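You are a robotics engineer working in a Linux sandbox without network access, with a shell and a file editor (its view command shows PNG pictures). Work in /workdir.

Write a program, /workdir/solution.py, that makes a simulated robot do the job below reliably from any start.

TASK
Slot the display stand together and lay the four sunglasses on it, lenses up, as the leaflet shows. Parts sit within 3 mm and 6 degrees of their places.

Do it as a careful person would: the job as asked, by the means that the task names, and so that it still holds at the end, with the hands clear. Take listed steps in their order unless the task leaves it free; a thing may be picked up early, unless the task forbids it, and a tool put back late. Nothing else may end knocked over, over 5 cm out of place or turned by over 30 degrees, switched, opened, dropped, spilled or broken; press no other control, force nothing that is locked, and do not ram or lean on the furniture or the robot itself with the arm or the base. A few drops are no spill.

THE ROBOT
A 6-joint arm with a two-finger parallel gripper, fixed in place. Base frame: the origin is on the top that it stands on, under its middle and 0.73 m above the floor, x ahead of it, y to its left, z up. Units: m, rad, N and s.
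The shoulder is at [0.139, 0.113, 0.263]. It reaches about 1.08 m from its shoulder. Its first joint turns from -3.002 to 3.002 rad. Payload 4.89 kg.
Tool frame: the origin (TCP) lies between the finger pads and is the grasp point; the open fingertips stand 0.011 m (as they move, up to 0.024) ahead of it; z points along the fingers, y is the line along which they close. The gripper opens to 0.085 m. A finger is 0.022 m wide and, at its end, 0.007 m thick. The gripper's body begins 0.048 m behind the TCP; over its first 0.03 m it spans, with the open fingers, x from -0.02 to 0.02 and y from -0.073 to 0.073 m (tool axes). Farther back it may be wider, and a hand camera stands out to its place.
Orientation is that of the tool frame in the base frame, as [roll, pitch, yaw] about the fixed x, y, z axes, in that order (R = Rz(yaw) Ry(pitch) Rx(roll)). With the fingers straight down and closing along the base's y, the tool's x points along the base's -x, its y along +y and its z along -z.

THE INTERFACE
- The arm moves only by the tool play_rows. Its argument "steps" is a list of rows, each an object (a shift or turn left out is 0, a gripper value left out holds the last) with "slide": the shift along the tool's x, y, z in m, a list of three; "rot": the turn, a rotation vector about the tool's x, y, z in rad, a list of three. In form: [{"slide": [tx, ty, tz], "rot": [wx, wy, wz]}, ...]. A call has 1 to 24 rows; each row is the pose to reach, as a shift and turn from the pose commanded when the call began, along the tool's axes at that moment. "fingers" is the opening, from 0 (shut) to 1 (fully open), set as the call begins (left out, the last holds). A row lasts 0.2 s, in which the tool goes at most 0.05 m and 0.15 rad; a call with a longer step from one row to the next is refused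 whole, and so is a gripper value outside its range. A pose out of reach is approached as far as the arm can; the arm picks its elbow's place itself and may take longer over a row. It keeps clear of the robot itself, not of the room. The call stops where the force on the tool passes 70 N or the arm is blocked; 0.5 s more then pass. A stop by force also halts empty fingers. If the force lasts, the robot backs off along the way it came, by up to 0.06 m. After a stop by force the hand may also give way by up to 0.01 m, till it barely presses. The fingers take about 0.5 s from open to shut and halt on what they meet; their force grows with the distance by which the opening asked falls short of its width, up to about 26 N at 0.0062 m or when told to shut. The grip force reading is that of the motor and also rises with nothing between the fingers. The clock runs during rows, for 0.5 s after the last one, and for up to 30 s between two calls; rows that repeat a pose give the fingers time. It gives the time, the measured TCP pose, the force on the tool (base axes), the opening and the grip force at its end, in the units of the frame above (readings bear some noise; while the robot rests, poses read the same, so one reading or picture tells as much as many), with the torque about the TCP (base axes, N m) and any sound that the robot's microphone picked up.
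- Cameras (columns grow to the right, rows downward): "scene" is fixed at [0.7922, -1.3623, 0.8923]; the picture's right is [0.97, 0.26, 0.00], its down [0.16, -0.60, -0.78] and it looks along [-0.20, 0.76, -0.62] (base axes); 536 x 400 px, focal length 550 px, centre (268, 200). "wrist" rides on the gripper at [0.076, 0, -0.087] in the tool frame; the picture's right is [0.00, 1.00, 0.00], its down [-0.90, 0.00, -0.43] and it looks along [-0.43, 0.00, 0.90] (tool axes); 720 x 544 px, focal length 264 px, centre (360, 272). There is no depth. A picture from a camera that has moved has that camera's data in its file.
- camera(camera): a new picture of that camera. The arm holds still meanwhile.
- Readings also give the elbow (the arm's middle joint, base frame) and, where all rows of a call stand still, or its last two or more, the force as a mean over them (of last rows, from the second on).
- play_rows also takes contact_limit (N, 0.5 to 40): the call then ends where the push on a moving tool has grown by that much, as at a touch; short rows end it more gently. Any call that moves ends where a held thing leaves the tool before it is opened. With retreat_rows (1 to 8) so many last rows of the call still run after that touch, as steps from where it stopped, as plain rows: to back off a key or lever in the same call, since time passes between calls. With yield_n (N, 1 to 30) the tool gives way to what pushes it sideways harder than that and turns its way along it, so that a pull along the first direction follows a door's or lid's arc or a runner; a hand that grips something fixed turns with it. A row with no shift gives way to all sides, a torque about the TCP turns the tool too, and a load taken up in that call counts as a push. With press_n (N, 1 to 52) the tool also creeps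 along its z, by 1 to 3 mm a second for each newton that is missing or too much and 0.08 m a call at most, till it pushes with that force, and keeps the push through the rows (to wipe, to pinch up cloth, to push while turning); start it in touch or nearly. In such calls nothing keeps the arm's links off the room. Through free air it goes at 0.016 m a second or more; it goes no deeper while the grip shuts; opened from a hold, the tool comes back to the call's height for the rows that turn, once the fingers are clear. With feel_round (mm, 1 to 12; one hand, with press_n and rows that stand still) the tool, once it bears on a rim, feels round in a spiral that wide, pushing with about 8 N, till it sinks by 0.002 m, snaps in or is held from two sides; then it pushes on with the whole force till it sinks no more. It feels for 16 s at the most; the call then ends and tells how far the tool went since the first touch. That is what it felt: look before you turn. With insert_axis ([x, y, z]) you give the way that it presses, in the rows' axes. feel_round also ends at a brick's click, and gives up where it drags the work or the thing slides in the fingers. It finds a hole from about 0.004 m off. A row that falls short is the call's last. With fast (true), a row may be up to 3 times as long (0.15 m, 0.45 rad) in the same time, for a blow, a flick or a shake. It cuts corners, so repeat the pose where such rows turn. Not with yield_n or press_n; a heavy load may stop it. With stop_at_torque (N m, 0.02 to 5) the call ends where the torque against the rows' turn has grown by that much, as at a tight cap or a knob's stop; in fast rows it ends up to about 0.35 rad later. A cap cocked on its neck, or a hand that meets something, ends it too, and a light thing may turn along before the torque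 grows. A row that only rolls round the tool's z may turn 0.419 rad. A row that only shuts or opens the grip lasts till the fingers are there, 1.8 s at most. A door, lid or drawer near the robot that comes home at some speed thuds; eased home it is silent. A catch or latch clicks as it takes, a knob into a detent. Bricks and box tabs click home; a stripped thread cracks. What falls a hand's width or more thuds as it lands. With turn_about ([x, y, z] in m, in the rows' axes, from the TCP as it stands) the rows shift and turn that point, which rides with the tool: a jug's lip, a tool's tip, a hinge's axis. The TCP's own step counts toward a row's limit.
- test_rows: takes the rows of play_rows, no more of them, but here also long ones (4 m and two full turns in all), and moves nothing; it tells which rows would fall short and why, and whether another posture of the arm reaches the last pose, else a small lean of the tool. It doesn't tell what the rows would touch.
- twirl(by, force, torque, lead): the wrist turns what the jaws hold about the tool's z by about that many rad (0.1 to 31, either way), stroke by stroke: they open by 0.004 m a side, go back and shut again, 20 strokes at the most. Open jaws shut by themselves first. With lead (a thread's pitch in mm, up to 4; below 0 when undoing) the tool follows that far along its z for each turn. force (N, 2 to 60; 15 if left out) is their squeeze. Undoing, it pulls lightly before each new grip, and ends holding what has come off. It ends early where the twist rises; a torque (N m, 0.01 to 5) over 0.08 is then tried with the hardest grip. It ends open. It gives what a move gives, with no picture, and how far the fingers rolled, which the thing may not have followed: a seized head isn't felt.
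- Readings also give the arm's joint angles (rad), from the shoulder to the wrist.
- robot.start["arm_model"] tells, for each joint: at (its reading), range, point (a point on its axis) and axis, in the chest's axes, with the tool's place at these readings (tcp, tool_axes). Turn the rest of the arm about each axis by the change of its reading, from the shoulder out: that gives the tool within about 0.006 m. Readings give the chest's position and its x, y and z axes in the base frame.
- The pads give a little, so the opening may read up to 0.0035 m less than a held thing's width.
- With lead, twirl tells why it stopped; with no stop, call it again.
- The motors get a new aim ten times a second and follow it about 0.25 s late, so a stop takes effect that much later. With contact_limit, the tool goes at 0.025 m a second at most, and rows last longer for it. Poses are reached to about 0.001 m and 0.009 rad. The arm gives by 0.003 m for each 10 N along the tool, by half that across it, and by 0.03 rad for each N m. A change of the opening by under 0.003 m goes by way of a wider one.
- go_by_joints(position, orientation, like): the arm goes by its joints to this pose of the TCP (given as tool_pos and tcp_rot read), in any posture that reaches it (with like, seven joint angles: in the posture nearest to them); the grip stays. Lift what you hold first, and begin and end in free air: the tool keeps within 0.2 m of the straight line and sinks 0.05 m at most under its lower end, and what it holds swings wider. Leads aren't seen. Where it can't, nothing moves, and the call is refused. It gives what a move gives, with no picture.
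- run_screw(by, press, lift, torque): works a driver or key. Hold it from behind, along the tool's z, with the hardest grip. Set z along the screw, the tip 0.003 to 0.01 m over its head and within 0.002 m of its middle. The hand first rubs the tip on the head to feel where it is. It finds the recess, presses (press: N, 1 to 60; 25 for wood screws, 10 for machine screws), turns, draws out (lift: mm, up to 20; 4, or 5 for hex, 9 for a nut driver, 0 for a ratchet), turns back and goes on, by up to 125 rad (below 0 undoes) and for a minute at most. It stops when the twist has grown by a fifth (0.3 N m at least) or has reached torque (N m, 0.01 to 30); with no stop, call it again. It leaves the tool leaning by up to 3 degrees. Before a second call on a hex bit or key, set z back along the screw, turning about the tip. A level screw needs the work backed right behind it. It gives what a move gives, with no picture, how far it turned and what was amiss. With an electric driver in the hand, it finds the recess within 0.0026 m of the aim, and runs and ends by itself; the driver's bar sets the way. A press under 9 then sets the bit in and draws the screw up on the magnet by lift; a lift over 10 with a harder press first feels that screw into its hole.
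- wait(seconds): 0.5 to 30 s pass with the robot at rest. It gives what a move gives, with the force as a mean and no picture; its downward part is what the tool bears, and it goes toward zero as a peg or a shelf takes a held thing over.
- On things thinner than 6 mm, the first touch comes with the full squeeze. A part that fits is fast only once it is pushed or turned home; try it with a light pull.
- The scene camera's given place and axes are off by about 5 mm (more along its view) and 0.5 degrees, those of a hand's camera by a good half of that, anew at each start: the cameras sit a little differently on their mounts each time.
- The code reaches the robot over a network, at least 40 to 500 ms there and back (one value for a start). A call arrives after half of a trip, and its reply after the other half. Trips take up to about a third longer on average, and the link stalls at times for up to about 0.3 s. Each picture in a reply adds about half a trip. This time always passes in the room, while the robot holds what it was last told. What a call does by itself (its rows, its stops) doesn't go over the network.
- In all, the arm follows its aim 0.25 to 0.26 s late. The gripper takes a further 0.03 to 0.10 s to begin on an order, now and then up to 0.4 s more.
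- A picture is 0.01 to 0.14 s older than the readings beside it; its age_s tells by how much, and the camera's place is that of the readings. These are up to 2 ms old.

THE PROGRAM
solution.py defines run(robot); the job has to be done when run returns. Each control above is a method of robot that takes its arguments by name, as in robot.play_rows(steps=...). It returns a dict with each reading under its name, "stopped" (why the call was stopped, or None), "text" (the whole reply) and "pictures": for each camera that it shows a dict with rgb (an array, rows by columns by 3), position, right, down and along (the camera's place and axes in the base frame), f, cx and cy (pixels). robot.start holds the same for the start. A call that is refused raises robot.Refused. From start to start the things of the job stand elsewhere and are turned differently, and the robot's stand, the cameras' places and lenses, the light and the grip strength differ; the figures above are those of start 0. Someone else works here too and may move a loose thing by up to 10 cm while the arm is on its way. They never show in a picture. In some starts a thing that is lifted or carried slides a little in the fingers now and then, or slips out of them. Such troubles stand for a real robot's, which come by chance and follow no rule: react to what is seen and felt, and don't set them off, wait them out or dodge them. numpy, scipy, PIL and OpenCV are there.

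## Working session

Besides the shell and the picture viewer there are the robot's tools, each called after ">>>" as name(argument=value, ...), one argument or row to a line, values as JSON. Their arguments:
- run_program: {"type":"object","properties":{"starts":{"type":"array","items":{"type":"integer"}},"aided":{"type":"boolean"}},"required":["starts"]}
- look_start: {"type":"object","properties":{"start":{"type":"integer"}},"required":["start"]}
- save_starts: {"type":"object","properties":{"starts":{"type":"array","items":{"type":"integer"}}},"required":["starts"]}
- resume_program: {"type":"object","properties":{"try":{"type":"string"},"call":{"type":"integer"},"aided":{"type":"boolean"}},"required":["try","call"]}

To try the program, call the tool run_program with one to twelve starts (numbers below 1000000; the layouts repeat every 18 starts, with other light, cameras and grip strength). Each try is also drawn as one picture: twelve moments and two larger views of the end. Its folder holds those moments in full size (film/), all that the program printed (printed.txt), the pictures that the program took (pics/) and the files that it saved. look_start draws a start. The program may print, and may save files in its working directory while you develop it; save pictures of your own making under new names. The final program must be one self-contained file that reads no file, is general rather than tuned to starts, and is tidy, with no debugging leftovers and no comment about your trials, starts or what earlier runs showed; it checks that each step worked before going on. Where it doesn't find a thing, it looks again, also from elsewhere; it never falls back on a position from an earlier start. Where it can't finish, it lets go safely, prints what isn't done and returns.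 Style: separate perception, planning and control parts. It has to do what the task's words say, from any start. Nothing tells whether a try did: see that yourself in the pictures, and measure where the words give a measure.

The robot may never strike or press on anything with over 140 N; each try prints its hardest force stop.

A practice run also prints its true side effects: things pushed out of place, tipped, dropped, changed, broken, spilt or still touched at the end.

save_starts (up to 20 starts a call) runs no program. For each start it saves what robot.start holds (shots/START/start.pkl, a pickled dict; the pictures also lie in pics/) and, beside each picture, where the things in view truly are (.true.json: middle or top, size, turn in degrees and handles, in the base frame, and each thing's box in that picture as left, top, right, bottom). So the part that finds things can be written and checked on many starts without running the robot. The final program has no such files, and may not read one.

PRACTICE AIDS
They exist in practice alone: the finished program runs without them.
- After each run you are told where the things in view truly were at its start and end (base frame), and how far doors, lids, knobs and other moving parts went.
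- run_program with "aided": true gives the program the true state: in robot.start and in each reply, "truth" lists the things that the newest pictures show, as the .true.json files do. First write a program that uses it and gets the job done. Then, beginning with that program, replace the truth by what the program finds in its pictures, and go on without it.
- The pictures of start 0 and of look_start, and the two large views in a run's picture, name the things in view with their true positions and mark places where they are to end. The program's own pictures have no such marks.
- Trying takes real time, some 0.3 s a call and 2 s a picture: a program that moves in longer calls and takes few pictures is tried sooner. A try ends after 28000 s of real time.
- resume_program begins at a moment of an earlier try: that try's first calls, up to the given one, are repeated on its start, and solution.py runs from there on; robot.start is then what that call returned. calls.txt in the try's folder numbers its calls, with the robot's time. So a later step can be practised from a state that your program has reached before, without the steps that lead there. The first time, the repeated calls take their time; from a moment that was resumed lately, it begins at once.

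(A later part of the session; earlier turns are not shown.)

```bash
cd /workdir/tmp && cat src/c_bench.py
```

```text
WORK_AREA = frame(400, -370), (260, 470)
WORK_SPACE = box((100, 720), (-880, 450), (0, 130))
HOLDER_LEVEL = Solid([box(4000, 4000, (0, 19))]), np.eye(4)
CERTAIN, PLAUSIBLE = 0.55, 0.35


class Setback(Exception):
    """A step did not go as planned."""


class Item:
    """A thing at a pose. A part is astray when it has fallen or been laid down, and may then lie any way up."""

    def __init__(self, kind, pose, astray=False):
        self.kind, self.pose, self.astray, self.seen = kind, pose, astray, True

    @property
    def middle(self):
        return carry(self.pose, self.kind.middle)

    @property
    def lengthwise(self):
        """A level frame at its middle, with x along its length."""
        x, y, _ = self.pose[:3, self.kind.size.argmax()]
        return frame(*self.middle, yaw=np.arctan2(y, x))

    @property
    def bodies(self):
        return self.kind.shape.bodies_at(self.pose)

    @property
    def points(self):
        return carry(self.pose, self.kind.points)


class Bench:
    """Where everything is, as last seen."""

    def __init__(self):
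        self.base = None
        self.fitted = {}
        self.loose = []
        self.holders = []
        self.layby = None

    def items(self):
        return [item for item in (self.base, *self.fitted.values(), *self.loose, *self.holders) if item]

    def points(self, but=None):
        return np.vstack([item.points for item in self.items() if item is not but])

    def missing(self, kind):
        """How many parts of a kind are neither fitted nor known to lie somewhere."""
        return sum(seat.kind is kind for seat in SEATS) - sum(item.kind is kind for item in self.items())

    def bodies(self, but=None):
        return [body for item in self.items() if item is not but for body in item.bodies]

    def remove(self, item):
        self.loose = [other for other in self.loose if other is not item]
        self.fitted = {seat: other for seat, other in self.fitted.items() if other is not item}

    def spot_base(self, view):
        learn_colour_cast(view, ((200, -750), (550, -50)))
        fits = search(BASE.shape, frame(400, -400), [view], (220, 300, 0, 0, 0, np.pi), count=6)
        if not fits or fits[0].score < 0.15:
            raise Setback('the base is not in view')
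        self.base = Item(BASE, fits[0].pose)

    def calibrate(self, turned, others):
        """Fits the base and the camera's mount together, from views with the tool turned different ways and others."""
        camera, views = turned[0].camera, turned + others
        camera.correction = np.eye(4)
        seen = [search(BASE.shape, self.base.pose, [view], (25, 25, 0, 0, 0, 0.03), count=3) for view in turned]
        if not all(seen):
            raise Setback('the base is not in view')
        equations = np.vstack([np.c_[np.eye(2), -view.tool[:2, :2]] for view in turned])
        middle_and_shift = np.linalg.lstsq(equations, np.concatenate([fits[0].pose[:2, 3] for fits in seen]), None)[0]
        results = []
        for turn in (0, np.pi):
            camera.correction = inv(NOMINAL_MOUNT) @ frame(*middle_and_shift[2:]) @ NOMINAL_MOUNT
            fit = refine(BASE.shape, frame(*middle_and_shift[:2], yaw=heading(self.base.pose) + turn), views,
                         (10, 10, 0, 0, 0, 0.05), reaches=(10, 7, 4, 2.5, 1.5, 1.5), calibrate=True)
            results.append((fit, camera.correction))
        fit, camera.correction = max(results, key=lambda result: result[0].support)
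        self.base.pose = fit.pose
        if any(refine(BASE.shape, fit.pose, [view], np.zeros(6), reaches=(1.5,)).support < 0.85 for view in turned):
            raise Setback('the views of the base disagree')

    def spot_loose(self, kind, views, in_hand=False):
        """Finds the parts of a kind that are still to be fitted: where they were, or else anywhere in the work area.

        They normally lie lengthwise; those that stand in no holder may have been turned any way.
        """
        middle, extent = WORK_AREA
        middle, others = raised(middle, kind.rest_height), [HOLDER_LEVEL] * kind.in_holder
        former = [item for item in self.loose if item.kind is kind and not item.astray]
        self.loose = [item for item in self.loose if item.kind is not kind]
        wanted, found = self.missing(kind) - in_hand, []

        def accept(fits, least):
            for fit in fits:
                taken = [item for item in (*self.fitted.values(), *found) if item.kind is kind]
                if len(found) < wanted and fit.good(least) and not any(overlap(i, fit.pose) for i in taken):
                    found.append(Item(kind, fit.pose))

        accept([refine(kind.shape, item.pose, views, (1, 1, 0, 0, 0, 0.01), others) for item in former], 0.75)
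        turns = [0.45] if kind.in_holder else [0.45, np.pi / 2 if kind is BOARD else np.pi]
        for turn in turns:
            if len(found) < wanted:
                fits = search(kind.shape, middle, views, (*extent, 0, 0, 0, turn), others, 2 * wanted + 4)
                accept(fits, CERTAIN if turn == turns[-1] else 0.65)
        self.loose += found

    def spot_fallen(self, kind, views):
        """Looks for one more part of a kind, which may lie anywhere and any way up."""
        colour = next(iter(kind.shape.patches))
        alike = [body for item in self.items() if colour in item.kind.shape.patches for body in item.bodies]
        fit = search_any_way_up(kind.shape, views, WORK_SPACE, alike, self.bodies())[0]
        if fit.good(CERTAIN):
            self.loose.append(Item(kind, fit.pose, astray=True))

    def infer_holders(self):
        """Each holder lies where it accounts for the most parts."""
        for kind, places in HOLDERS.items():
            parts = [item for item in self.loose if item.kind in places]

            def votes(pose):
                return sum(np.linalg.norm((inv(pose) @ part.pose)[:2, 3] - places[part.kind], axis=1).min() < 4
                           for part in parts)

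            poses = [frame(*part.pose[:2, 3], yaw=heading(part.pose) + turn) @ frame(-x, -y)
                     for part in parts for x, y in places[part.kind] for turn in (0, np.pi)]
            self.holders += [Item(kind, max(poses, key=votes))] if poses else []

    def spot_layby(self, view):
        """Finds the table's front edge, and the bare stretch along it that is nearest to the stand.

        The lay-by's frame has its origin on the edge, and x pointing out over the floor.
        """
        fits = search(TABLE_RIM, frame(*view.tool[:2, 3]), [view], (200, 0, 0, 0, 0, 0.2), self.bodies(), 4)
        edges = [fit.pose for fit in fits if fit.good(CERTAIN)]
        area = np.array(list(itertools.product(range(-230, -10, 5), range(-150, 151, 5), [0])))
        for edge, along in itertools.product(sorted(edges, key=lambda edge: -edge[0, 3]), range(-200, 300, 10)):
            points = carry(edge @ frame(y=along), area)
            shown = view.visible(points, [])
            bare = view.colour_match('grey')[view.index(view.project(points[shown]))]
            if shown.mean() > 0.7 and bare.mean() > 0.97:
                self.layby = edge @ frame(y=along + 20)
                return
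        raise Setback('there is no room to lay a part down')

    def examine(self, item, views):
        """Measures a part that is astray; tells whether it is there. Its ends or sides may have been mixed up."""
        kind, others = item.kind, self.bodies(but=item)
        middle = frame(*kind.points.min(0) + kind.size / 2)
        turns = [np.eye(4), *HALF_TURNS.values()]
        turns += [turn @ frame(yaw=np.pi / 2) for turn in turns if kind is POST]
        found = search(kind.shape.at(inv(item.lengthwise) @ item.pose), item.lengthwise, views,
                       (12, 12, 8, 0, 0, 0.08), others, 2, ANY_WAY)
        guesses = [item.pose] + [fit.pose @ inv(item.lengthwise) @ item.pose for fit in found[:1]]
        fits = [refine(kind.shape, guess @ middle @ turn @ inv(middle), views, ANY_WAY, others, (5, 3, 2, 1.5))
                for guess in guesses for turn in turns]
        fit = max(fits, key=lambda fit: fit.score)
        if fit.good(CERTAIN):
            item.pose = fit.pose
        return fit.good(CERTAIN)

    def locate(self, item, views):
        """Measures a loose part near its last place; tells whether it is there."""
        kind, turn = item.kind, 0.2
        if kind is POST:
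            self.align_with_rack(item)
            turn = 0.0
        others = [body for other in self.items() if other.kind is not kind for body in other.bodies]
        others += [HOLDER_LEVEL] * kind.in_holder
        freedom = 5, 5, 0.3, 0.02, 0.002, 0.01 + turn / 5
        fits = search(kind.shape, item.pose, views, (20, 24, 0, 0, 0, turn), others, 6, freedom)
        fits.append(refine_lengthwise(kind.shape, item.pose, views, freedom, others))
        fit = max(fits, key=lambda fit: fit.score)
        if fit.good(CERTAIN):
            item.pose = fit.pose
        return fit.good(CERTAIN)

    def still_there(self, item, view):
        fit = refine(item.kind.shape, item.pose, [view], (3, 3, 1, 0.02, 0.02, 0.03), self.bodies(but=item), (5, 3, 1.5))
        return fit.good(CERTAIN) and distance(fit.pose, item.pose) < 3

    def align_with_rack(self, post):
        """A post is too slim to show its heading well, but stands square to the sign in the same rack."""
        for sign in self.loose:
            if sign.kind is SIGN:
                post.pose = post.pose @ frame(yaw=wrapped(2 * (heading(sign.pose) - heading(post.pose))) / 2)

    def find_stand(self, views):
        """Looks for the stand within a hand's length of its last place."""
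        shape = self.stand_shape()
        fits = [refine(shape, self.base.pose, views, (3, 3, 0, 0, 0, 0.02))]
        if fits[0].support < 0.75:
            fits += search(shape, self.base.pose, views, (130, 130, 0, 0, 0, 0.6), count=4)
        fit = max(fits, key=lambda fit: fit.support)
        if fit.support < CERTAIN:
            raise Setback('the stand is not in view')
        self.shift_stand(fit.pose)

    def stand_shape(self, but=None):
        return Shape.join([item.kind.shape.at(inv(self.base.pose) @ item.pose)
                           for item in (self.base, *self.fitted.values()) if item is not but])

    def follow_stand(self, views, others=(), but=None):
        """Measures the stand, which may have slid on the table."""
        others = [body for item in (*self.loose, but) if item for body in item.bodies] + list(others)
        fit = refine(self.stand_shape(but), self.base.pose, views, (3, 3, 0, 0, 0, 0.02), others, (5, 3, 2, 1.5))
        if fit.support < CERTAIN:
            raise Setback('the stand is not where it was')
        self.shift_stand(fit.pose)

    def shift_stand(self, pose):
        shift = pose @ inv(self.base.pose)
        for item in (self.base, *self.fitted.values()):
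            item.pose = shift @ item.pose

    def follow_supports(self, seat, views, others=()):
        """Measures the parts that a seat lies on, which have some play in their slots."""
        for item in [self.fitted[support] for support in seat.supports] or [self.base]:
            freedom = {BASE: (0.5, 0.5, 0, 0, 0, 0.002), CHEEK: (0.7, 0.5, 0, 0.01, 0, 0.002),
                       POST: (0.7, 0.7, 0, 0.01, 0.01, 0.02)}[item.kind]
            fit = refine(item.kind.shape, item.pose, views, freedom, self.bodies(but=item) + list(others))
            if fit.score > PLAUSIBLE:
                item.pose = fit.pose

    def target(self, seat):
        """The pose in which a part fits the stand as it now is."""
        if not seat.supports:
            return self.base.pose @ seat.place
        x, _, z = seat.place[:3, 3]
        first, second = (carry(self.fitted[support].pose @ inv(support.place), np.array([x, support.place[1, 3], z]))
                         for support in seat.supports)
        return frame(*(first + second)[:2] / 2, z, yaw=np.arctan2(*(second - first)[1::-1]))

    def upright_target(self, seat):
        """The target, shifted to where its supports do not lean. Cheeks lean only sideways, posts either way."""
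        target = self.target(seat)
        along, across = (inv(target) @ self.base.pose @ seat.place)[:2, 3]
        return target @ frame(along, across * (seat.kind is SIGN))

    def measure_held(self, kind, hold, view, height_known=False):
        """The pose of a held part in the tool's frame. A larger change has to fit clearly better to be believed.

        Parts that are held above their middle may slide in the fingers, the others may also tip.
        """
        shape, others = kind.shape.at(hold), self.bodies()
        fit = refine_lengthwise(shape, view.tool, [view], (1, 0.3, 0.3, 0.005, 0.002, 0.005), others)
        depth, tip = 0 if height_known else 8, 0 if kind.in_holder else 0.2
        slid = search(shape, along_fingers(view.tool, depth / 2), [view], (8, 0, depth, 0, tip, 0), others, 3,
                      (3, 0.3, 0.3 + depth / 3, 0.005, 0.002 + tip / 4, 0.005))
        if slid and slid[0].outline > fit.outline + (0.12 if kind.in_holder else 0.05):
            fit = slid[0]
        return inv(view.tool) @ fit.pose @ hold

    def measure_placed(self, seat, views):
        """Measures a part that has been let go at or above its seat; tells whether it sits in it."""
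        item, home = self.fitted[seat], self.target(seat)
        kind, others, freedom = item.kind, self.bodies(but=item), (3, 3, 5, 0.03, 0.05, 0.03)
        play = (3, 3, 0, 0.03, 0.01, 0.05) if kind in GLASSES else (1.5, 1.5, 0, 0.01, 0.01 * (kind is POST), 0.02)
        seated = max((refine(kind.shape, guess, views, play, others, (4, 2, 1.5))
                      for guess in (home, level_with(home, item.pose))), key=lambda fit: fit.score)
        fits = [refine(kind.shape, guess, views, freedom, others) for guess in (home, item.pose)]
        fits += search(kind.shape, raised(home, 6), views, (10, 6, 8, 0, 0.08, 0), others, 2, freedom)
        lifted = [fit for fit in fits if fit.score > seated.score + 0.05 and fit.pose[2, 3] > home[2, 3] - 1.5
                  and ((carry(fit.pose, kind.points) - carry(home, kind.points))[:, 2].max() > 2.5
                       or distance(fit.pose, seated.pose) > 4)]
        fit = max([seated, *lifted], key=lambda fit: fit.score)
        item.seen = fit.score > PLAUSIBLE
        if item.seen:
            item.pose = fit.pose
        error = twist_of(inv(self.base.pose @ seat.place) @ fit.pose)
        return item.seen and fit is seated and np.linalg.norm(error[:3]) < 2.2 and np.linalg.norm(error[3:]) < 0.07


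def level_with(home, pose):
    """A pose at the height of home and upright, with the place and heading of another."""
    return frame(*pose[:2, 3], home[2, 3], yaw=heading(pose))


def overlap(item, pose):
    """Whether another part of its kind at a pose would be in an item's way."""
    return (abs((inv(item.pose) @ pose)[:3, 3]) < 0.8 * item.kind.size + 10).all()
```

```bash
cd /workdir/tmp && cat src/d_planning.py
```

```text
# ======================================================================================================================
# Planning
# ======================================================================================================================

DOWN = frame(pitch=np.pi)
FIRST_AXIS, WRIST_OFFSET, WRIST_LENGTH, WRIST_REACH = (60, 0), 133, 242, 800
BOARD_OVERHANG = 18.0
LEVEL, TILT_COST = 1.7, 0.7
LEAD = {CHEEK: 0.04, RAIL: 0.03, SIGN: 0.022}


def looking_down(x, y, z, yaw=0.0):
    return frame(x, y, z, yaw=yaw) @ DOWN


def along_fingers(tool, length):
    return tool @ frame(z=length)


def wrist_place(tool):
    """Where the wrist is, seen from above and counted from the first joint. This and the next also take many poses."""
    return tool[..., :2, 3] - WRIST_LENGTH * tool[..., :2, 2] - FIRST_AXIS


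def bearing(tool):
    x, y = np.moveaxis(wrist_place(tool), -1, 0)
    return np.arctan2(y, x) - np.arcsin(WRIST_OFFSET / np.maximum(np.hypot(x, y), WRIST_OFFSET))


def sideways(tool, axis):
    """How far one of the tool's axes points to the left of the plane in which the arm bends."""
    return tool[..., 1, axis] * np.cos(bearing(tool)) - tool[..., 0, axis] * np.sin(bearing(tool))


def wrist_angle(tool):
    """How far the last joint is turned from the middle of its range, which is almost a full turn."""
    return np.arctan2(-sideways(tool, 0), sideways(tool, 1))


def tilt_of(tool):
    return np.arccos(np.clip(-tool[..., 2, 2], -1, 1))


def comfortable(tool):
    """Whether a pose keeps the arm from being stretched, and the wrist from its stops and from lying straight."""
    return ((np.linalg.norm(wrist_place(along_fingers(tool, -45)), axis=-1) < WRIST_REACH) & (tilt_of(tool) < LEVEL)
            & (abs(sideways(tool, 2)) < 0.95) & (abs(wrist_angle(tool)) < 2.8))


def straight(start, end, top=45.0, first=8.0, last=8.0):
    """Poses from start to end, one for each row, in steps that grow from first to top and shrink to last.

    The tool turns about the vertical the way that keeps the wrist within its range.
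    """
    yaw_from, yaw_to = (bearing(pose) + wrist_angle(pose) for pose in (start, end))
    if abs(wrapped(yaw_to - yaw_from)) < 0.15 and distance(start, end) < 50:
        yaw_to = wrapped(yaw_to, yaw_from)
    tilt_from, tilt_to = frame(yaw=-yaw_from) @ start, frame(yaw=-yaw_to) @ end
    tilt = twist_of(inv(tilt_from) @ tilt_to) * (0, 0, 0, 1, 1, 1)
    length = max(distance(start, end), 330 * (abs(yaw_to - yaw_from) + np.linalg.norm(tilt)), 1e-3)
    marks = [0.0]
    while marks[-1] < length:
        marks.append(marks[-1] + min(top, first + 0.7 * marks[-1], last + 0.4 * (length - marks[-1])))
    poses = []
    for share in np.array(marks[1:]) / marks[-1]:
        pose = frame(yaw=yaw_from + share * (yaw_to - yaw_from)) @ tilt_from @ motion(share * tilt)
        pose[:3, 3] = start[:3, 3] + share * (end - start)[:3, 3]
        poses.append(pose)
    return poses


def at_height(pose, height):
    return raised(pose, height - pose[2, 3])


def safe_height(bench, start, end, outline, margin=15):
    """The lowest height at which the tool gets from start to end with an outline of points clear of everything."""
    cell, corner, size = 5, np.array([-300, -1200]), 300

    def cells(points):
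        return tuple(((points[:, :2] - corner) / cell).astype(int).clip(0, size - 1).T)

    heights = np.full((size, size), 20, np.float32)
    points = bench.points()
    np.maximum.at(heights, cells(points), points[:, 2])
    heights = cv2.dilate(heights, np.ones((2 * margin // cell + 1,) * 2, np.uint8))
    swept = np.vstack([carry(at_height(pose, 0), outline) for pose in straight(start, end, 10, 10, 10)])
    return (heights[cells(swept)] - swept[:, 2]).max() + margin


def hand_gap(obstacles, tool, opening):
    """How close the hand comes to some points on its way along the fingers to a pose."""
    points = carry(inv(tool), obstacles)
    points = points[(abs(points[:, :2]) < (110, 85)).all(1) & (points[:, 2] < 45)]
    hand = hand_solid(opening)
    return min(hand.gap_to(points + (0, 0, back)) for back in (0, 15, 30, 50)) if len(points) else 20.0


def clears_table(bench, tools, grasp):
    """Whether the hand, shut on a part or open round it, stays above the table or beyond its front edge."""
    points = hand_points(grasp.opening) + (0, 0, finger_reach(grasp.width) - finger_reach(grasp.opening))
    local = inv(frame(5000) if bench.layby is None else bench.layby) @ tools
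    beyond, above = (local[..., axis, :3] @ points.T + local[..., axis, 3:] for axis in (0, 2))
    return ((beyond > 4) | (above > 0.6)).all(-1)


class Grasp:
    """The tool's pose in a part's frame, the width gripped, and the openings to go round it and to let it go.

    With a final grasp the part can go into its seat. The poorer a grasp is, the higher is its cost.
    """

    def __init__(self, tool, width, opening, release, final=True, cost=0.0):
        self.tool, self.width, self.opening, self.release = tool, width, width + opening, width + release
        self.final, self.cost = final, cost


def best_way_round(bench, item):
    """A part's pose, or for a reversible part the opposite one if that gives the hand room or suits the wrist."""
    kind, obstacles = item.kind, bench.points(but=item)

    def merit(pose):
        room = hand_gap(obstacles, pose @ kind.grip @ DOWN, kind.width + 11)
        return min(room, 5) if kind is BOARD else 0, -abs(wrist_angle(pose @ kind.grip @ DOWN))

    return max((item.pose @ turn for turn in kind.turns[:2]), key=merit)


def final_grasps(bench, seat):
    """Ways to hold a part for its seat. Those that lean along it serve where the arm cannot come straight down."""
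    kind = seat.kind
    pitches = 0, 0.12, -0.12, 0.24, -0.24, 0.36, -0.36, 0.48, -0.48
    if kind not in GLASSES:
        return [Grasp(raised(kind.grip, rise) @ frame(pitch=pitch) @ DOWN, kind.width, 11, 10, cost=rise / 20)
                for pitch in pitches for rise in (0, 4)[:1 + (kind is BOARD)]]

    def across_lens(side, pitch, lean):
        beyond_rim = 5.5 + kind.width / 2 * np.sin(lean)
        grip = frame(*carry(GLASSES_AT_REST, np.array([33.3 * side, -0.3, 5])), pitch=pitch) @ frame(roll=-lean)
        tool = grip @ frame(z=finger_reach(kind.width) - beyond_rim, yaw=np.pi * (side < 0)) @ DOWN
        grasp = Grasp(tool, kind.width, 10, 4)
        grasp.cost = max(0.7 - hand_gap(stand, target @ tool, grasp.release), 0) + 0.3 * (side < 0)
        return grasp

    target, stand = bench.target(seat), bench.points(but=bench.fitted.get(seat))
    grasps = [across_lens(*way) for way in itertools.product((1, -1), pitches, np.arange(0, 0.45, 0.06))]
    return [grasp for grasp in grasps if grasp.cost < 3]


def pinch_spots(kind):
    """Frames whose y axis runs across a part where the fingers can hold it, each with the width there."""
    def along_y(width, *spots):
        return [(frame(*spot), width) for spot in spots]

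    def along_z(width, *spots):
        return [(frame(*spot, roll=np.pi / 2), width) for spot in spots]

    if kind in GLASSES:
        return [(GLASSES_AT_REST @ place, width) for place, width in along_y(35, (33.3, -0.3, 3), (-33.3, -0.3, 3))]
    return {
        CHEEK: along_z(61.5, (TAB_X - STEP_DEPTH, 0, -22.25)) + along_z(39.5, (TAB_X, 0, -33.25))
        + along_y(6, (-26, 0, 10), (-100, 0, 32), (-117, 0, 0), (-26, 0, -42), (115, 0, -36)),
        RAIL: along_z(28, (64, 0, 0), (34, 0, 0), (0, 0, 0)) + along_y(6, (0, 0, 0), (64, 0, 0)),
        BOARD: along_y(50, (0, 0, 0), (30, 0, 0), (64, 0, 0)) + along_z(6, (66, 0, 0), (0, 14, 0)),
        POST: [(frame(z=z, yaw=yaw), 14) for z in (40, 0, -50) for yaw in (0, np.pi / 2)],
        SIGN: along_y(4, (0, 0, 39), (80, 0, 39), (83, 0, 0), (45, 0, -39)),
    }[kind]


@functools.cache
def pinches(kind):
    """Ways to hold a part from any side, which serve to move it."""
    grasps = []
    for (rank, (place, width)), side, depth, flip in itertools.product(
            enumerate(pinch_spots(kind)), np.radians(np.arange(0, 360, 15)), (11, 6, 1.8, 0.5), (0, np.pi)):
        tool = place @ frame(pitch=side) @ frame(z=depth - finger_reach(width), yaw=flip)
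        if hand_gap(kind.points, tool, width + 7) > 1:
            cost = 0.2 + 0.02 * rank - depth / 60 + 0.2 * abs(np.sin(2 * side))
            grasps.append(Grasp(tool, width, 7, 10, final=False, cost=cost))
    return grasps


class Layovers:
    """How to get from any grasp on a part to a final one, by laying it down at the lay-by and taking it anew.

    It may stand upright there or lie flat. With the gripped end out over the table's edge, the hand can lie level.
    """

    def __init__(self, bench, kind, finals):
        self.bench, self.kind, self.grasps = bench, kind, finals + pinches(kind)
        self.poses, risks = map(np.array, zip(*self._resting_poses()))
        efforts = np.array([np.min([self._efforts(self.poses @ turn @ grasp.tool, grasp) for turn in kind.turns], 0)
                            for grasp in self.grasps])
        costs, final = np.array([(grasp.cost, grasp.final) for grasp in self.grasps]).T
        self.to_do = np.where(final, 0, np.inf)
        for _ in range(3):
            self.onward = 1 + risks + (efforts + (costs + self.to_do)[:, None]).min(0)
            self.to_do = np.where(final, 0, (efforts + self.onward).min(1))

    def _resting_poses(self):
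        """Yields each pose with the risk that the part tips over the edge."""
        sides = [frame(**{axis: turn}) for axis in ('roll', 'pitch') for turn in (np.pi / 2, -np.pi / 2)]
        for number, face in enumerate([np.eye(4), HALF_TURNS['x'], *sides]):
            points = carry(face, self.kind.points)
            if number == 0 or np.ptp(points[:, 2]) < self.kind.size.min() + 1:
                centred = frame(*-points.mean(0)[:2], -points[:, 2].min()) @ face
                for inside, yaw in itertools.product((120, 35, 20, 10), np.radians(np.arange(0, 360, 10))):
                    yield self.bench.layby @ frame(-inside, yaw=yaw) @ centred, 6 / inside

    def _efforts(self, tools, grasp):
        possible = comfortable(tools)
        possible[possible] = clears_table(self.bench, tools[possible], grasp)
        return np.where(possible, TILT_COST * tilt_of(tools) + abs(wrist_angle(tools)) / 50, np.inf)

    def places_for(self, load):
        """Yields the poses in which to lay the held part down, the best first."""
        tools, obstacles = load.tool_for(self.poses), self.bench.points()
        costs = self._efforts(tools, load.grasp) + self.onward
        for k in np.argsort(costs)[:np.isfinite(costs).sum()]:
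            if hand_gap(obstacles, tools[k], load.grasp.release) > 15:
                yield self.poses[k]


def by_cost(poses, grasps, to_do, most_tilt):
    """The pairs of one of a part's poses and a grasp that the arm may manage, the cheapest first."""
    tools = np.array(poses)[:, None] @ np.array([grasp.tool for grasp in grasps])
    costs = TILT_COST * tilt_of(tools) + [grasp.cost for grasp in grasps] + to_do
    possible = np.isfinite(costs) & (tilt_of(tools) < most_tilt) & ((tilt_of(tools) < 0.7) | comfortable(tools))
    return [(poses[i], grasps[k]) for i, k in sorted(zip(*np.nonzero(possible)), key=lambda pair: costs[pair])]


def ways_to_take(bench, item, grasps, to_do=0.0):
    """Yields the part's pose and a grasp for which the hand has room, the cheapest first."""
    kind, obstacles = item.kind, bench.points(but=item)
    poses = [item.pose @ turn for turn in kind.turns] if item.astray else [item.pose]
    in_the_open = bench.layby is not None and distance(item.pose, bench.layby) < 200
    for pose, grasp in by_cost(poses, grasps, to_do, LEVEL if in_the_open else 0.7):
        tool = pose @ grasp.tool
        made_for_it = grasp.final and not item.astray and kind not in GLASSES
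        if made_for_it or clears_table(bench, tool, grasp) and hand_gap(obstacles, tool, grasp.opening) > 0.6:
            yield pose, grasp


def part_gap(item, pose, obstacles):
    return min(solid.gap_to(carry(inv(place), obstacles)) for solid, place in item.kind.shape.bodies_at(pose))


def slides(bench, item):
    """Yields the poses to which a part can be slid along or across itself, the nearest first."""
    obstacles = bench.points(but=item)
    angles = heading(item.lengthwise) + np.r_[np.add.outer((0, np.pi), (0, 0.05, -0.05)).ravel(), np.pi / 2, -np.pi / 2]
    yield item.pose
    for way in range(5, 330, 5):
        poses = {angle: frame(way * np.cos(angle), way * np.sin(angle)) @ item.pose for angle in angles}
        angles = [angle for angle, pose in poses.items() if part_gap(item, pose, obstacles) > -1.5]
        yield from (poses[angle] for angle in angles)


def way_out(bench, item):
    """The shift that gets a gripped part from under whatever overhangs it."""
    obstacles = bench.points(but=item)
    free = (pose for pose in slides(bench, item)
            if all(part_gap(item, raised(pose, height), obstacles) > -1.5 for height in range(4, 30, 4)))
    return next(free, item.pose) @ inv(item.pose)


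def drag_for(bench, item, layovers):
    """The poses of the shut fingers at the start and at the end of dragging a part to where it can be gripped."""
    obstacles, level = bench.points(but=item), item.lengthwise
    options = by_cost([item.pose @ turn for turn in item.kind.turns], layovers.grasps, layovers.to_do, 0.5)
    options = [(pose, grasp) for pose, grasp in options if clears_table(bench, pose @ grasp.tool, grasp)][:40]
    for slid in itertools.islice(slides(bench, item), 1, None):
        shift = slid @ inv(item.pose)
        middle = carry(shift, item.middle)
        if middle[0] < WORK_SPACE[0, 0] + 180 or carry(inv(bench.layby), middle)[0] > -20:
            continue
        if any(hand_gap(obstacles, shift @ pose @ grasp.tool, grasp.opening + 4) > 0.6 for pose, grasp in options):
            break
    else:
        raise Setback(f'the {item.kind.name} cannot be gripped where it lies')

    def on_top(x, y):
        spot = carry(level, np.array([x, y, 0]))
        top = item.points[np.linalg.norm(item.points[:, :2] - spot[:2], axis=1) < 10, 2].max(initial=0)
        return looking_down(*spot[:2], top + finger_reach(0), wrapped(2 * heading(level)) / 2)

    def room(tool):
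        return min(hand_gap(obstacles, frame(*share * shift[:2, 3]) @ tool, 0) for share in (0, 0.3, 0.6, 1))

    start = max((on_top(x, y) for x in (0, 25, -25) for y in (0, 3, -3, 6, -6, 9, -9)), key=lambda t: min(room(t), 3))
    return start, shift @ start


def nearer_the_robot(pose, way):
    return frame(*-way * pose[:2, 3] / np.linalg.norm(pose[:2, 3])) @ pose


def viewpoint(bench, item):
    """A pose from which to look at a loose part. Upright plates are seen from the side that faces the stand."""
    grip = item.pose @ item.kind.grip
    aside = 55 * np.sign((inv(grip) @ bench.base.pose)[1, 3]) * (item.kind in (CHEEK, RAIL, SIGN))
    tool = looking_down(*carry(grip, np.array([0, aside, 70])), heading(grip))
    return nearer_the_robot(tool, min(0, np.linalg.norm(tool[:2, 3]) - (320 if tool[2, 3] > 150 else 360)))


def viewpoints_round(item):
    """Two poses from which to look at a part that is astray."""
    level, length = item.lengthwise, item.kind.size.max()
    level = level @ frame(yaw=np.pi * (np.cos(heading(level) - bearing(level @ DOWN)) < 0))
    return [level @ frame(0.25 * length, side * 0.3 * length, 0.75 * length) @ DOWN for side in (1, -1)]


def next_probe(misses, axes, window=0.5):
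    """The offset along the free axes at which a part is most likely to go in, given those at which it did not."""
    grid = np.array(list(itertools.product(np.linspace(-6, 6, 41), repeat=2))) * axes
    odds = np.exp(-(grid ** 2).sum(1) / 8)
    for miss in misses:
        odds *= 1 - 0.8 * np.exp(-((grid - miss * axes / window) ** 4).sum(1))
    return window * grid[odds.argmax()]


def foot_of(kind):
    """The point of a part that is aimed at its seat."""
    low = kind.points.min(0)
    return np.array([low[0] if kind is CHEEK else 0, 0, low[2]])


def above_seat(kind, target, gap):
    """A part's pose before it goes into its seat. One end leads, so that it finds one slot after the other."""
    foot = frame(*foot_of(kind))
    return raised(target, kind.joint_depth + gap) @ foot @ frame(pitch=-LEAD.get(kind, 0.0)) @ inv(foot)


def flat_spot(seat):
    """A shift from a seat at which its part meets a flat face, and the height of its foot when it does."""
    along, across = {CHEEK: (4, 8), RAIL: (12, -10), POST: (0, 8), SIGN: (9, -4.7)}[seat.kind]
    lever = seat.supports[0].place[1, 3] + along + 3 if seat.supports else 0
    return frame(along, across), seat.kind.joint_depth + LEAD.get(seat.kind, 0.0) * lever


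def inspection_poses(bench, seat):
    """Poses from which the camera sees a fitted part aslant, so that its height shows."""
    x, y, z = seat.place[:3, 3]
    if seat.kind is CHEEK:
        poses = looking_down(20, 1.9 * y, 140), looking_down(30, 1.9 * y - 30, 170, -np.pi / 2)
    elif seat.kind is POST:
        poses = looking_down(x, y, 215, -np.pi / 2), looking_down(x + 10, 1.3 * y, 225)
    else:
        poses = looking_down(x + 60, -45, z + 75, -np.pi / 2), looking_down(x + 30, 0, z + 95)
    return [bench.base.pose @ pose for pose in poses]
```

```bash
cd /workdir/tmp && head -c 29000 src/e_control.py
```

```text
# ======================================================================================================================
# Control
# ======================================================================================================================

FULL_OPENING = 85.0
GIVE = 0.3
PECK_FORCE = {CHEEK: 1.4, RAIL: 2.5, SIGN: 2.0}


class Arm:
    """Moves the tool through absolute poses. Rows count from the pose last commanded, which is kept in aim."""

    def __init__(self, robot):
        self.robot, self.camera = robot, Camera()
        self.load = None
        self._read(robot.start)
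        self.aim = self.pose

    def _read(self, reply):
        self.pose = frame(*1000 * np.array(reply['tool_pos']), *reply['tcp_rot'])
        self.opening = 1000 * reply['gripper_width']
        self.force = np.array(reply['force'])

    def holds(self, grasp):
        return abs(self.opening - grasp.width) < min(grasp.width / 2, 4)

    def _rows(self, poses):
        steps = [twist_of(inv(self.aim) @ pose) for pose in poses]
        return [{'slide': list(step[:3] / 1000), 'rot': list(step[3:])} for step in steps]

    def reaches(self, poses):
        """Tells whether the arm can go through the poses, coming to the first from the height that it is at."""
        over = at_height(poses[0], max(self.aim[2, 3], poses[0][2, 3]))
        rows = self._rows(straight(self.aim, over, 300, 300, 300) + poses)
        return 'fall short' not in self.robot.test_rows(steps=rows)['text']

    def _play(self, poses, **options):
        try:
            reply = self.robot.play_rows(steps=self._rows(poses), **options)
        except self.robot.Refused as refusal:
            raise Setback(f'a move was refused: {refusal}') from refusal
        self._read(reply)
        stopped, fell_short = reply['stopped'] or '', 'out of reach' in reply['text']
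        if fell_short or 'now the measured one' in reply['text']:
            self.aim = self.pose
        elif stopped:
            way = [pose for a, b in zip([self.aim, *poses], poses) for pose in straight(a, b, 0.3, 0.3, 0.3)]
            self.aim = min(way, key=lambda pose: distance(pose, self.pose))
        else:
            self.aim = poses[-1]
        if np.linalg.norm(self.force) < 2.5 and (stopped or len(poses) > 1 and poses[-1] is poses[-2]):
            trust = np.repeat((0.6 if 'yield_n' in options else 0.3, 0.2), 3)
            self.aim = self.aim @ motion(trust * twist_of(inv(self.aim) @ self.pose))
        if self.load and not self.holds(self.load.grasp):
            kind, self.load = self.load.kind, None
            raise Setback(f'the {kind.name} slipped out of the fingers')
        if 'left the tool' in stopped and not self.load:
            return self._play(straight(self.aim, poses[-1], 25), **options)
        if fell_short or 'passed its limit' in stopped or stopped and 'contact_limit' not in options:
            raise Setback('the arm was held up')
        return bool(stopped)

    def follow(self, poses, **options):
        """Plays the poses as rows; tells whether something stopped the tool."""
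        return any(self._play(poses[start:start + 24], **options) for start in range(0, len(poses), 24))

    def move(self, goal, top=45.0, first=8.0, settle=False, opening=None, **options):
        poses = straight(self.aim, goal, top, first, min(top, 1.5 if settle else 8.0))
        if opening is not None:
            options['fingers'] = opening / FULL_OPENING
        return self.follow(poses + poses[-1:] if settle else poses, **options)

    def creep(self, poses, limit=None):
        """Small moves, in the yielding mode, which follows them best. The limit is the push that ends them."""
        poses = straight(self.aim, poses[0], 20, 20, 20)[:-1] + poses
        return self.follow(poses + poses[-1:], yield_n=30, **({'contact_limit': limit} if limit else {}))

    def press(self, poses, force):
        """Plays the poses while pushing along the fingers."""
        self.follow(poses, press_n=force)
        self.aim = at_height(self.aim, self.pose[2, 3] - GIVE * max(self.force[2], 0))

    def set_fingers(self, opening):
        self.follow([self.aim] * 2, fingers=opening / FULL_OPENING)

    def look(self):
        return View(self.robot.camera(camera='wrist')['pictures']['wrist'], self.opening, self.camera)


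class Load:
    """A part in the fingers, with its pose in the tool's frame."""

    def __init__(self, kind, grasp, hold):
        self.kind, self.grasp, self.hold = kind, grasp, hold

    def tool_for(self, pose):
        return pose @ inv(self.hold)


class Worker:
    """Does the steps of the job with an arm, and keeps the bench up to date."""

    def __init__(self, robot):
        self.arm, self.bench = Arm(robot), Bench()

    # Getting about and looking

    def outline(self, opening=None):
        """Points on the hand and on what it holds, in the tool's frame."""
        arm = self.arm
        points = [hand_points(round(width)) for width in {arm.opening, opening or arm.opening}]
        return np.vstack(points + ([carry(arm.load.hold, arm.load.kind.points)] if arm.load else []))

    def travel(self, goal, opening=None):
        """Up, across and down to a pose. A load is lowered by feel."""
        arm = self.arm
        height = safe_height(self.bench, arm.aim, goal, self.outline(opening), 25 if arm.load else 15)
        top = 35 if arm.load else 45
        if height > arm.aim[2, 3] + 1:
            arm.move(at_height(arm.aim, height), top)
        over = at_height(goal, max(height, goal[2, 3]))
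        arm.move(over, top, settle=over[2, 3] == goal[2, 3], opening=opening)
        if over[2, 3] > goal[2, 3] and arm.move(goal, top, settle=True, **({'contact_limit': 5} if arm.load else {})):
            raise Setback('something is in the way')

    def look_from(self, tool, opening=None):
        """Takes a picture from a pose, or from as far above it as keeps the hand clear."""
        height = safe_height(self.bench, tool, tool, self.outline(opening))
        self.travel(at_height(tool, max(height, tool[2, 3])), opening)
        return self.arm.look()

    def view_from(self, tool):
        self.arm.move(tool, settle=True)
        return self.arm.look()

    def survey(self, aside):
        """Finds the base, calibrates the camera on it, and finds the loose parts."""
        arm, bench = self.arm, self.bench
        radius = np.linalg.norm(arm.aim[:2, 3])
        arm.move(looking_down(*arm.aim[:2, 3] * max(1, 560 / radius), 350), opening=20)
        overview = self.view_from(looking_down(400, -400 + aside, 380))
        bench.spot_base(overview)
        x, y = bench.base.pose[:2, 3]
        close = [self.view_from(looking_down(x + ahead, y, z, yaw))
                 for ahead, z, yaw in ((35, 200, -2.9), (0, 180, -1.57), (-35, 200, 0))]
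        wide = [overview] + [self.view_from(looking_down(x - 10, y + left, 300)) for left in (-240, 250)]
        bench.calibrate(close, wide)
        for kind in KINDS:
            bench.spot_loose(kind, wide)
        bench.infer_holders()

    def look_around(self, ahead):
        """Finds the stand and the loose parts anew."""
        arm, bench = self.arm, self.bench
        x, y = bench.base.pose[:2, 3]
        places = [y, y - 240, y + 250] + ([] if bench.layby is None else [bench.layby[1, 3]])
        views = [self.look_from(looking_down(max(x, 380) + ahead, place, 330)) for place in places]
        bench.find_stand(views)
        held = arm.load and arm.load.kind
        for kind in KINDS:
            bench.spot_loose(kind, views, in_hand=kind is held)
        for kind in KINDS:
            if bench.missing(kind) > (kind is held):
                bench.spot_fallen(kind, views)

    def find_layby(self):
        """Looks for bare table at the front edge, beyond the kit."""
        if self.bench.layby is None:
            self.bench.spot_layby(self.look_from(looking_down(580, self.bench.points()[:, 1].max() + 170, 280)))

    # Taking a part

    def find_part(self, seat):
        """Chooses a loose part for a seat, one that is astray before any other, and measures it from close by."""
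        bench, kind = self.bench, seat.kind
        items = [item for item in bench.loose if item.kind is kind]
        if not items:
            raise Setback(f'no {kind.name} was found')
        item = min(items, key=lambda item: (not item.astray, distance(item.pose, bench.target(seat))))
        if not item.astray:
            item.pose = best_way_round(bench, item)
        for _ in range(3):
            expected = item.middle
            if item.astray:
                there = bench.examine(item, [self.look_from(tool, 20) for tool in viewpoints_round(item)])
            else:
                there = bench.locate(item, [self.look_from(viewpoint(bench, item), kind.width + 11)])
            if not there:
                break
            if np.linalg.norm(item.middle - expected) < 8:
                return item
        raise Setback(f'the {kind.name} is not where it was')

    def layovers(self, seat):
        self.find_layby()
        return Layovers(self.bench, seat.kind, final_grasps(self.bench, seat))

    def first_in_reach(self, item, ways):
        """The first grasp that the arm can reach, if there is one. The part's pose is turned to suit it."""
        for pose, grasp in itertools.islice(ways, 150):
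            tool = nearer_the_robot(pose @ grasp.tool, 6)
            if self.arm.reaches([along_fingers(tool, -45), tool]):
                item.pose = pose
                return grasp
        return None

    def choose_grasp(self, item, seat):
        """A final grasp if possible, or else the one that leads to it soonest."""
        grasp = self.first_in_reach(item, ways_to_take(self.bench, item, final_grasps(self.bench, seat)))
        if grasp:
            return grasp
        layovers = self.layovers(seat)
        return self.first_in_reach(item, ways_to_take(self.bench, item, layovers.grasps, layovers.to_do))

    def take(self, item, grasp):
        """Grips a part and lifts it out of its place. One that anybody could have moved gets a last look first."""
        arm, bench, kind = self.arm, self.bench, item.kind
        tool = item.pose @ grasp.tool
        shift = way_out(bench, item) if item.astray else np.eye(4)
        self.travel(along_fingers(tool, -45), grasp.opening)
        if not (kind.in_holder or item.astray or bench.still_there(item, arm.look())):
            raise Setback(f'the {kind.name} has been moved')
        if arm.move(tool, 5, settle=True, contact_limit=4):
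            if distance(arm.pose, tool) > 2:
                arm.move(along_fingers(tool, -45), 10, 2)
                raise Setback(f'the fingers met something on the way to the {kind.name}')
            arm.creep([along_fingers(arm.aim, -1.5)])
        hold = motion(twist_of(inv(arm.pose) @ tool) * (1, 0, 1, 0, 1, 0)) @ inv(grasp.tool)
        arm.set_fingers(0)
        if not arm.holds(grasp):
            arm.set_fingers(grasp.opening)
            arm.move(along_fingers(tool, -45), 10, 2)
            raise Setback(f'the fingers missed the {kind.name}')
        bench.remove(item)
        arm.load = Load(kind, grasp, hold)
        if shift[:2, 3].any():
            arm.move(raised(shift @ arm.aim, 1.5), 6, 2)
        arm.move(raised(arm.aim, 30), 10, 2)

    def drag_clear(self, item, seat):
        """Presses on a part that the fingers cannot get round, and drags it to where they can."""
        arm = self.arm
        start, end = drag_for(self.bench, item, self.layovers(seat))
        self.travel(raised(start, 25), 0)
        arm.move(raised(start, 8), 4, contact_limit=3)
        if not arm.creep([raised(start, height) for height in np.arange(7, -6, -0.8)], 2):
            raise Setback(f'the {item.kind.name} is not where it was')
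        begin = arm.aim
        arm.press([begin] * 3 + straight(begin, at_height(end, begin[2, 3]), 5, 2, 2), 5)
        item.pose = frame(*(arm.aim - begin)[:2, 3]) @ item.pose
        arm.move(raised(arm.aim, 40), 10, 2)

    def lay_over(self, seat):
        """Lays the held part down at the lay-by, so that it can be taken in a better way."""
        arm, bench, load = self.arm, self.bench, self.arm.load
        for pose in itertools.islice(self.layovers(seat).places_for(load), 40):
            tool = load.tool_for(pose)
            if arm.reaches([tool, along_fingers(tool, -45)]):
                break
        else:
            raise Setback(f'there is no way to lay the {load.kind.name} down')
        self.travel(raised(tool, 25))
        if not arm.move(raised(tool, -8), 1.2, 1.2, contact_limit=1.5):
            raise Setback(f'the {load.kind.name} does not meet the table')
        self.let_go()
        bench.loose.append(Item(load.kind, pose, astray=True))

    def fetch(self, seat):
        """Gets a part into the fingers in such a way that it can go into its seat."""
        for _ in range(8):
            if not self.arm.load:
                item = self.bench.fitted.get(seat) or self.find_part(seat)
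                grasp = self.choose_grasp(item, seat)
                if grasp:
                    self.take(item, grasp)
                else:
                    self.drag_clear(item, seat)
            elif self.arm.load.grasp.final:
                return
            else:
                self.lay_over(seat)
        raise Setback(f'no good hold on the {seat.kind.name} was found')

    # Putting it in

    def line_up(self, seat, aside):
        """Brings the held part over its seat, shifted aside, and measures both; gives the picture."""
        arm, bench, load = self.arm, self.bench, self.arm.load
        self.travel(load.tool_for(above_seat(seat.kind, bench.target(seat) @ aside, 15)))
        view = arm.look()
        load.hold = bench.measure_held(load.kind, load.hold, view)
        held = load.kind.shape.bodies_at(view.tool @ load.hold)
        bench.follow_stand([view], held)
        if seat.kind not in GLASSES:
            bench.follow_supports(seat, [view], held)
        arm.creep([load.tool_for(above_seat(seat.kind, bench.target(seat) @ aside, 12))])
        return view

    def touch_off(self, seat):
        """Lines the held part up, feeling on the way how far it has slid down in the fingers, which shows badly."""
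        arm, bench, load = self.arm, self.bench, self.arm.load
        aside, height = flat_spot(seat)
        view = self.line_up(seat, aside)
        spot = bench.target(seat) @ aside
        if not self.lower(spot, height - 8, 1.2):
            raise Setback(f'the {load.kind.name} does not meet the stand where it should')
        slide = self.foot_offset(spot)[2] - height
        load.hold = inv(arm.pose) @ raised(arm.pose @ load.hold, -slide)
        if abs(slide) > 1:
            load.hold = bench.measure_held(load.kind, load.hold, view, height_known=True)
        arm.creep([raised(arm.aim, 4), load.tool_for(above_seat(seat.kind, bench.target(seat), 5))])

    def foot(self):
        """Where the point of the held part is that goes in first."""
        return carry(self.arm.pose @ self.arm.load.hold, foot_of(self.arm.load.kind))

    def foot_offset(self, target):
        return carry(inv(target), self.foot()) - foot_of(self.arm.load.kind)

    def tool_with_foot_at(self, point, facing):
        tool = facing.copy()
        tool[:3, 3] = point + self.arm.pose[:3, 3] - self.foot()
        return tool

    def lower(self, target, until, limit, offset=(0, 0), lift=0.0, facing=None):
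        """Moves the held part to an offset from its target, then down to a height; tells whether it met something."""
        arm = self.arm
        facing = arm.aim if facing is None else facing
        home = carry(target, foot_of(arm.load.kind) + (*offset, 0))
        height = self.foot()[2] - home[2] + lift
        arm.creep([self.tool_with_foot_at(home + (0, 0, height), facing)])
        rows = [self.tool_with_foot_at(home + (0, 0, h), facing) for h in np.arange(until, height, 0.8)[::-1]]
        return bool(rows) and arm.creep(rows, limit)

    def sink(self, target, until, enough, axes=(1, 1), wobble=0.0):
        """Lowers the held part towards a height over its target; unless it gets low enough, tries beside that.

        A part that enters two slots is also turned a little from try to try, by about the wobble.
        """
        kind, facing, lowest, misses = self.arm.load.kind, self.arm.aim, np.inf, []
        while len(misses) < 25:
            count = len(misses)
            turned = frame(yaw=wobble * np.log1p(count) * np.sin(4.3 * count)) @ facing
            limit = PECK_FORCE.get(kind, 1.2) + 0.04 * count
            stopped = self.lower(target, until, limit, next_probe(misses, axes), 1.5 * (count > 0), turned)
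            *offset, height = self.foot_offset(target)
            if not stopped or height < enough:
                return
            misses = [np.array(offset)] + misses * int(height > lowest - 3)
            lowest = min(lowest, height)
        raise Setback(f'the {kind.name} does not go in')

    def twist_in(self, target):
        """Sets a post on its hole and twists it to and fro, which lets its bevelled foot slide in."""
        arm, facing, misses = self.arm, self.arm.aim, []
        while len(misses) < 12:
            if not self.lower(target, 8, 1.5, next_probe(misses, (1, 1), 1.1), 1.5 * bool(misses), facing):
                return
            touch = self.foot()[2]
            for _ in range(3):
                before = self.foot()[2]
                arm.press([arm.aim @ frame(yaw=0.05 * side) for side in (1, 1, -1, -1, 1, 1, -1, -1, 0, 0)], 4)
                if self.foot()[2] < touch - 2.5 or self.foot_offset(target)[2] < 9:
                    return
                if self.foot()[2] > max(before, touch - 0.4) - 0.15:
                    break
            misses.append(self.foot_offset(target)[:2])
        raise Setback('the post does not go in')

    def feel_groove_end(self, target):
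        """Slides the cheek's back corner to the end of its groove; gives the target as felt.

        A stop well short of where the end was seen may be friction, and is tried once more.
        """
        arm = self.arm
        for _ in range(2):
            ways = np.arange(0.6, max(self.foot_offset(target)[0], 0) + 5, 0.6)
            if not arm.creep([frame(*-way * target[:3, 0]) @ arm.aim for way in ways], 2.2):
                raise Setback('the cheek has not found its groove')
            along, across, _ = self.foot_offset(target)
            if along < 1.2:
                break
        return target @ frame(along + 0.6, across)

    def press_home(self, target):
        """Levels the held part and presses it down."""
        arm, load = self.arm, self.arm.load
        level = load.tool_for(raised(target, 1.5))
        for way in straight(arm.aim, level, 2, 2, 2), []:
            arm.creep(way + [raised((way or [arm.aim])[-1], -h) for h in np.arange(0.8, 5, 0.8)], 5)
            height = (inv(target) @ arm.pose @ load.hold)[2, 3]
            if height < 1:
                break
        if height > 3.5:
            raise Setback(f'the {load.kind.name} does not go all the way in')

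    def slot_in(self, seat):
        self.touch_off(seat)
        target = self.bench.target(seat)
        if seat.kind is CHEEK:
            self.sink(target @ frame(4), 10, 11.5, (0, 1))
            target = self.feel_groove_end(target)
            self.lower(target, 1.5, 5)
        elif seat.kind is POST:
            self.twist_in(target)
            target = target @ frame(*self.foot_offset(target)[:2])
            self.lower(target, 2, 5)
        else:
            self.sink(target, 2.5, 4, wobble=0.006)
            target = self.bench.upright_target(seat)
        self.press_home(target)

    def let_go(self, back=45):
        """Opens the fingers and draws them back; gives the part as it was left."""
        arm, load = self.arm, self.arm.load
        item = Item(load.kind, arm.pose @ load.hold)
        arm.load = None
        arm.set_fingers(load.grasp.release)
        arm.move(along_fingers(arm.aim, -back), 25, 2)
        return item

    def push_board_home(self, seat):
        """Pushes a board along the tabs by its end. As it drops over them, the fingers pass above it."""
        arm, opening = self.arm, 24
        start = self.bench.target(seat) @ frame(89, 0, 5.5 + finger_reach(opening)) @ DOWN
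        arm.move(raised(start @ frame(-BOARD_OVERHANG - 5), 20), opening=opening)
        arm.move(start @ frame(-BOARD_OVERHANG - 5), 10, settle=True)
        arm.creep([start @ frame(way) for way in np.r_[-BOARD_OVERHANG - 3:-4:2, -4:7:0.8]], 2)
        arm.move(raised(arm.aim @ frame(-3), 45), 25, 2)

    def put(self, seat):
        """Puts the held part into its seat and lets go."""
        if seat.kind is BOARD:
            self.line_up(seat, frame(BOARD_OVERHANG))
            self.sink(self.bench.target(seat) @ frame(BOARD_OVERHANG, 0, 6), -4, 5, (0, 1))
            self.bench.fitted[seat] = self.let_go(25)
            self.push_board_home(seat)
        elif seat.kind in GLASSES:
            self.line_up(seat, frame())
            self.sink(self.bench.target(seat), -4, 5, (0, 1))
            self.bench.fitted[seat] = self.let_go()
        else:
            self.slot_in(seat)
            self.bench.fitted[seat] = self.let_go()

    # Checking and mending

    def check(self, seat):
        """Tells whether a part sits in its seat, looking a second time before it says no."""
        bench, views = self.bench, []
        for tool in inspection_poses(bench, seat):
            views.append(self.look_from(tool))
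            bench.follow_stand(views, but=bench.fitted[seat])
            if bench.measure_placed(seat, views):
                return True
        if not bench.fitted[seat].seen:
            del bench.fitted[seat]
        return False

    def rub_board_home(self, seat):
        """Moves a board that lies on its tabs about under the fingertips until it drops over them."""
        arm, bench, opening = self.arm, self.bench, 10
        board, target = bench.fitted[seat].pose, bench.target(seat)
        tips = frame(z=3 + finger_reach(opening)) @ DOWN
        self.travel(raised(level_with(board, board) @ tips, 12), opening)
        arm.creep([raised(arm.aim, -h) for h in np.arange(0.8, 20, 0.8)], 3)
        middle = at_height(target @ tips, arm.aim[2, 3] - 0.5)
        spiral = [middle @ frame(0.2 * turn * np.cos(turn), 0.15 * turn * np.sin(turn)) for turn in np.arange(0, 13, 0.6)]
        arm.creep(straight(arm.aim, middle, 1, 1, 1) + spiral)
        arm.move(raised(arm.aim, 40), 25, 2)

    def work_on(self, seat):
        """Does what is still needed for a seat: brings its part, or mends how that sits."""
        item = self.bench.fitted.get(seat)
        if item and seat.kind is BOARD:
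            self.rub_board_home(seat)
            return
        self.fetch(seat)
        self.put(seat)

    def fit(self, seat):
        """Gets a part into its seat; tells whether that worked."""
        setbacks = 0
        for attempt in range(6):
            try:
                if setbacks:
                    self.arm.move(raised(self.arm.aim, 40), 10, 2)
                    self.look_around(40 * (attempt % 3 - 1))
                if not ((setbacks or not attempt) and seat in self.bench.fitted):
                    self.work_on(seat)
                setbacks = 0
                if self.check(seat):
                    return True
                print(f'{seat.name}: does not sit right yet')
                setbacks = seat not in self.bench.fitted
            except Setback as setback:
                print(f'{seat.name}: {setback}')
                setbacks = 1
        return False

    def withdraw(self):
        """Lays down what is still held, and lifts the hand clear."""
        if self.arm.load:
            self.lay_over(next(seat for seat in SEATS if seat.kind is self.arm.load.kind))
        self.travel(looking_down(500, -400, 350))
```

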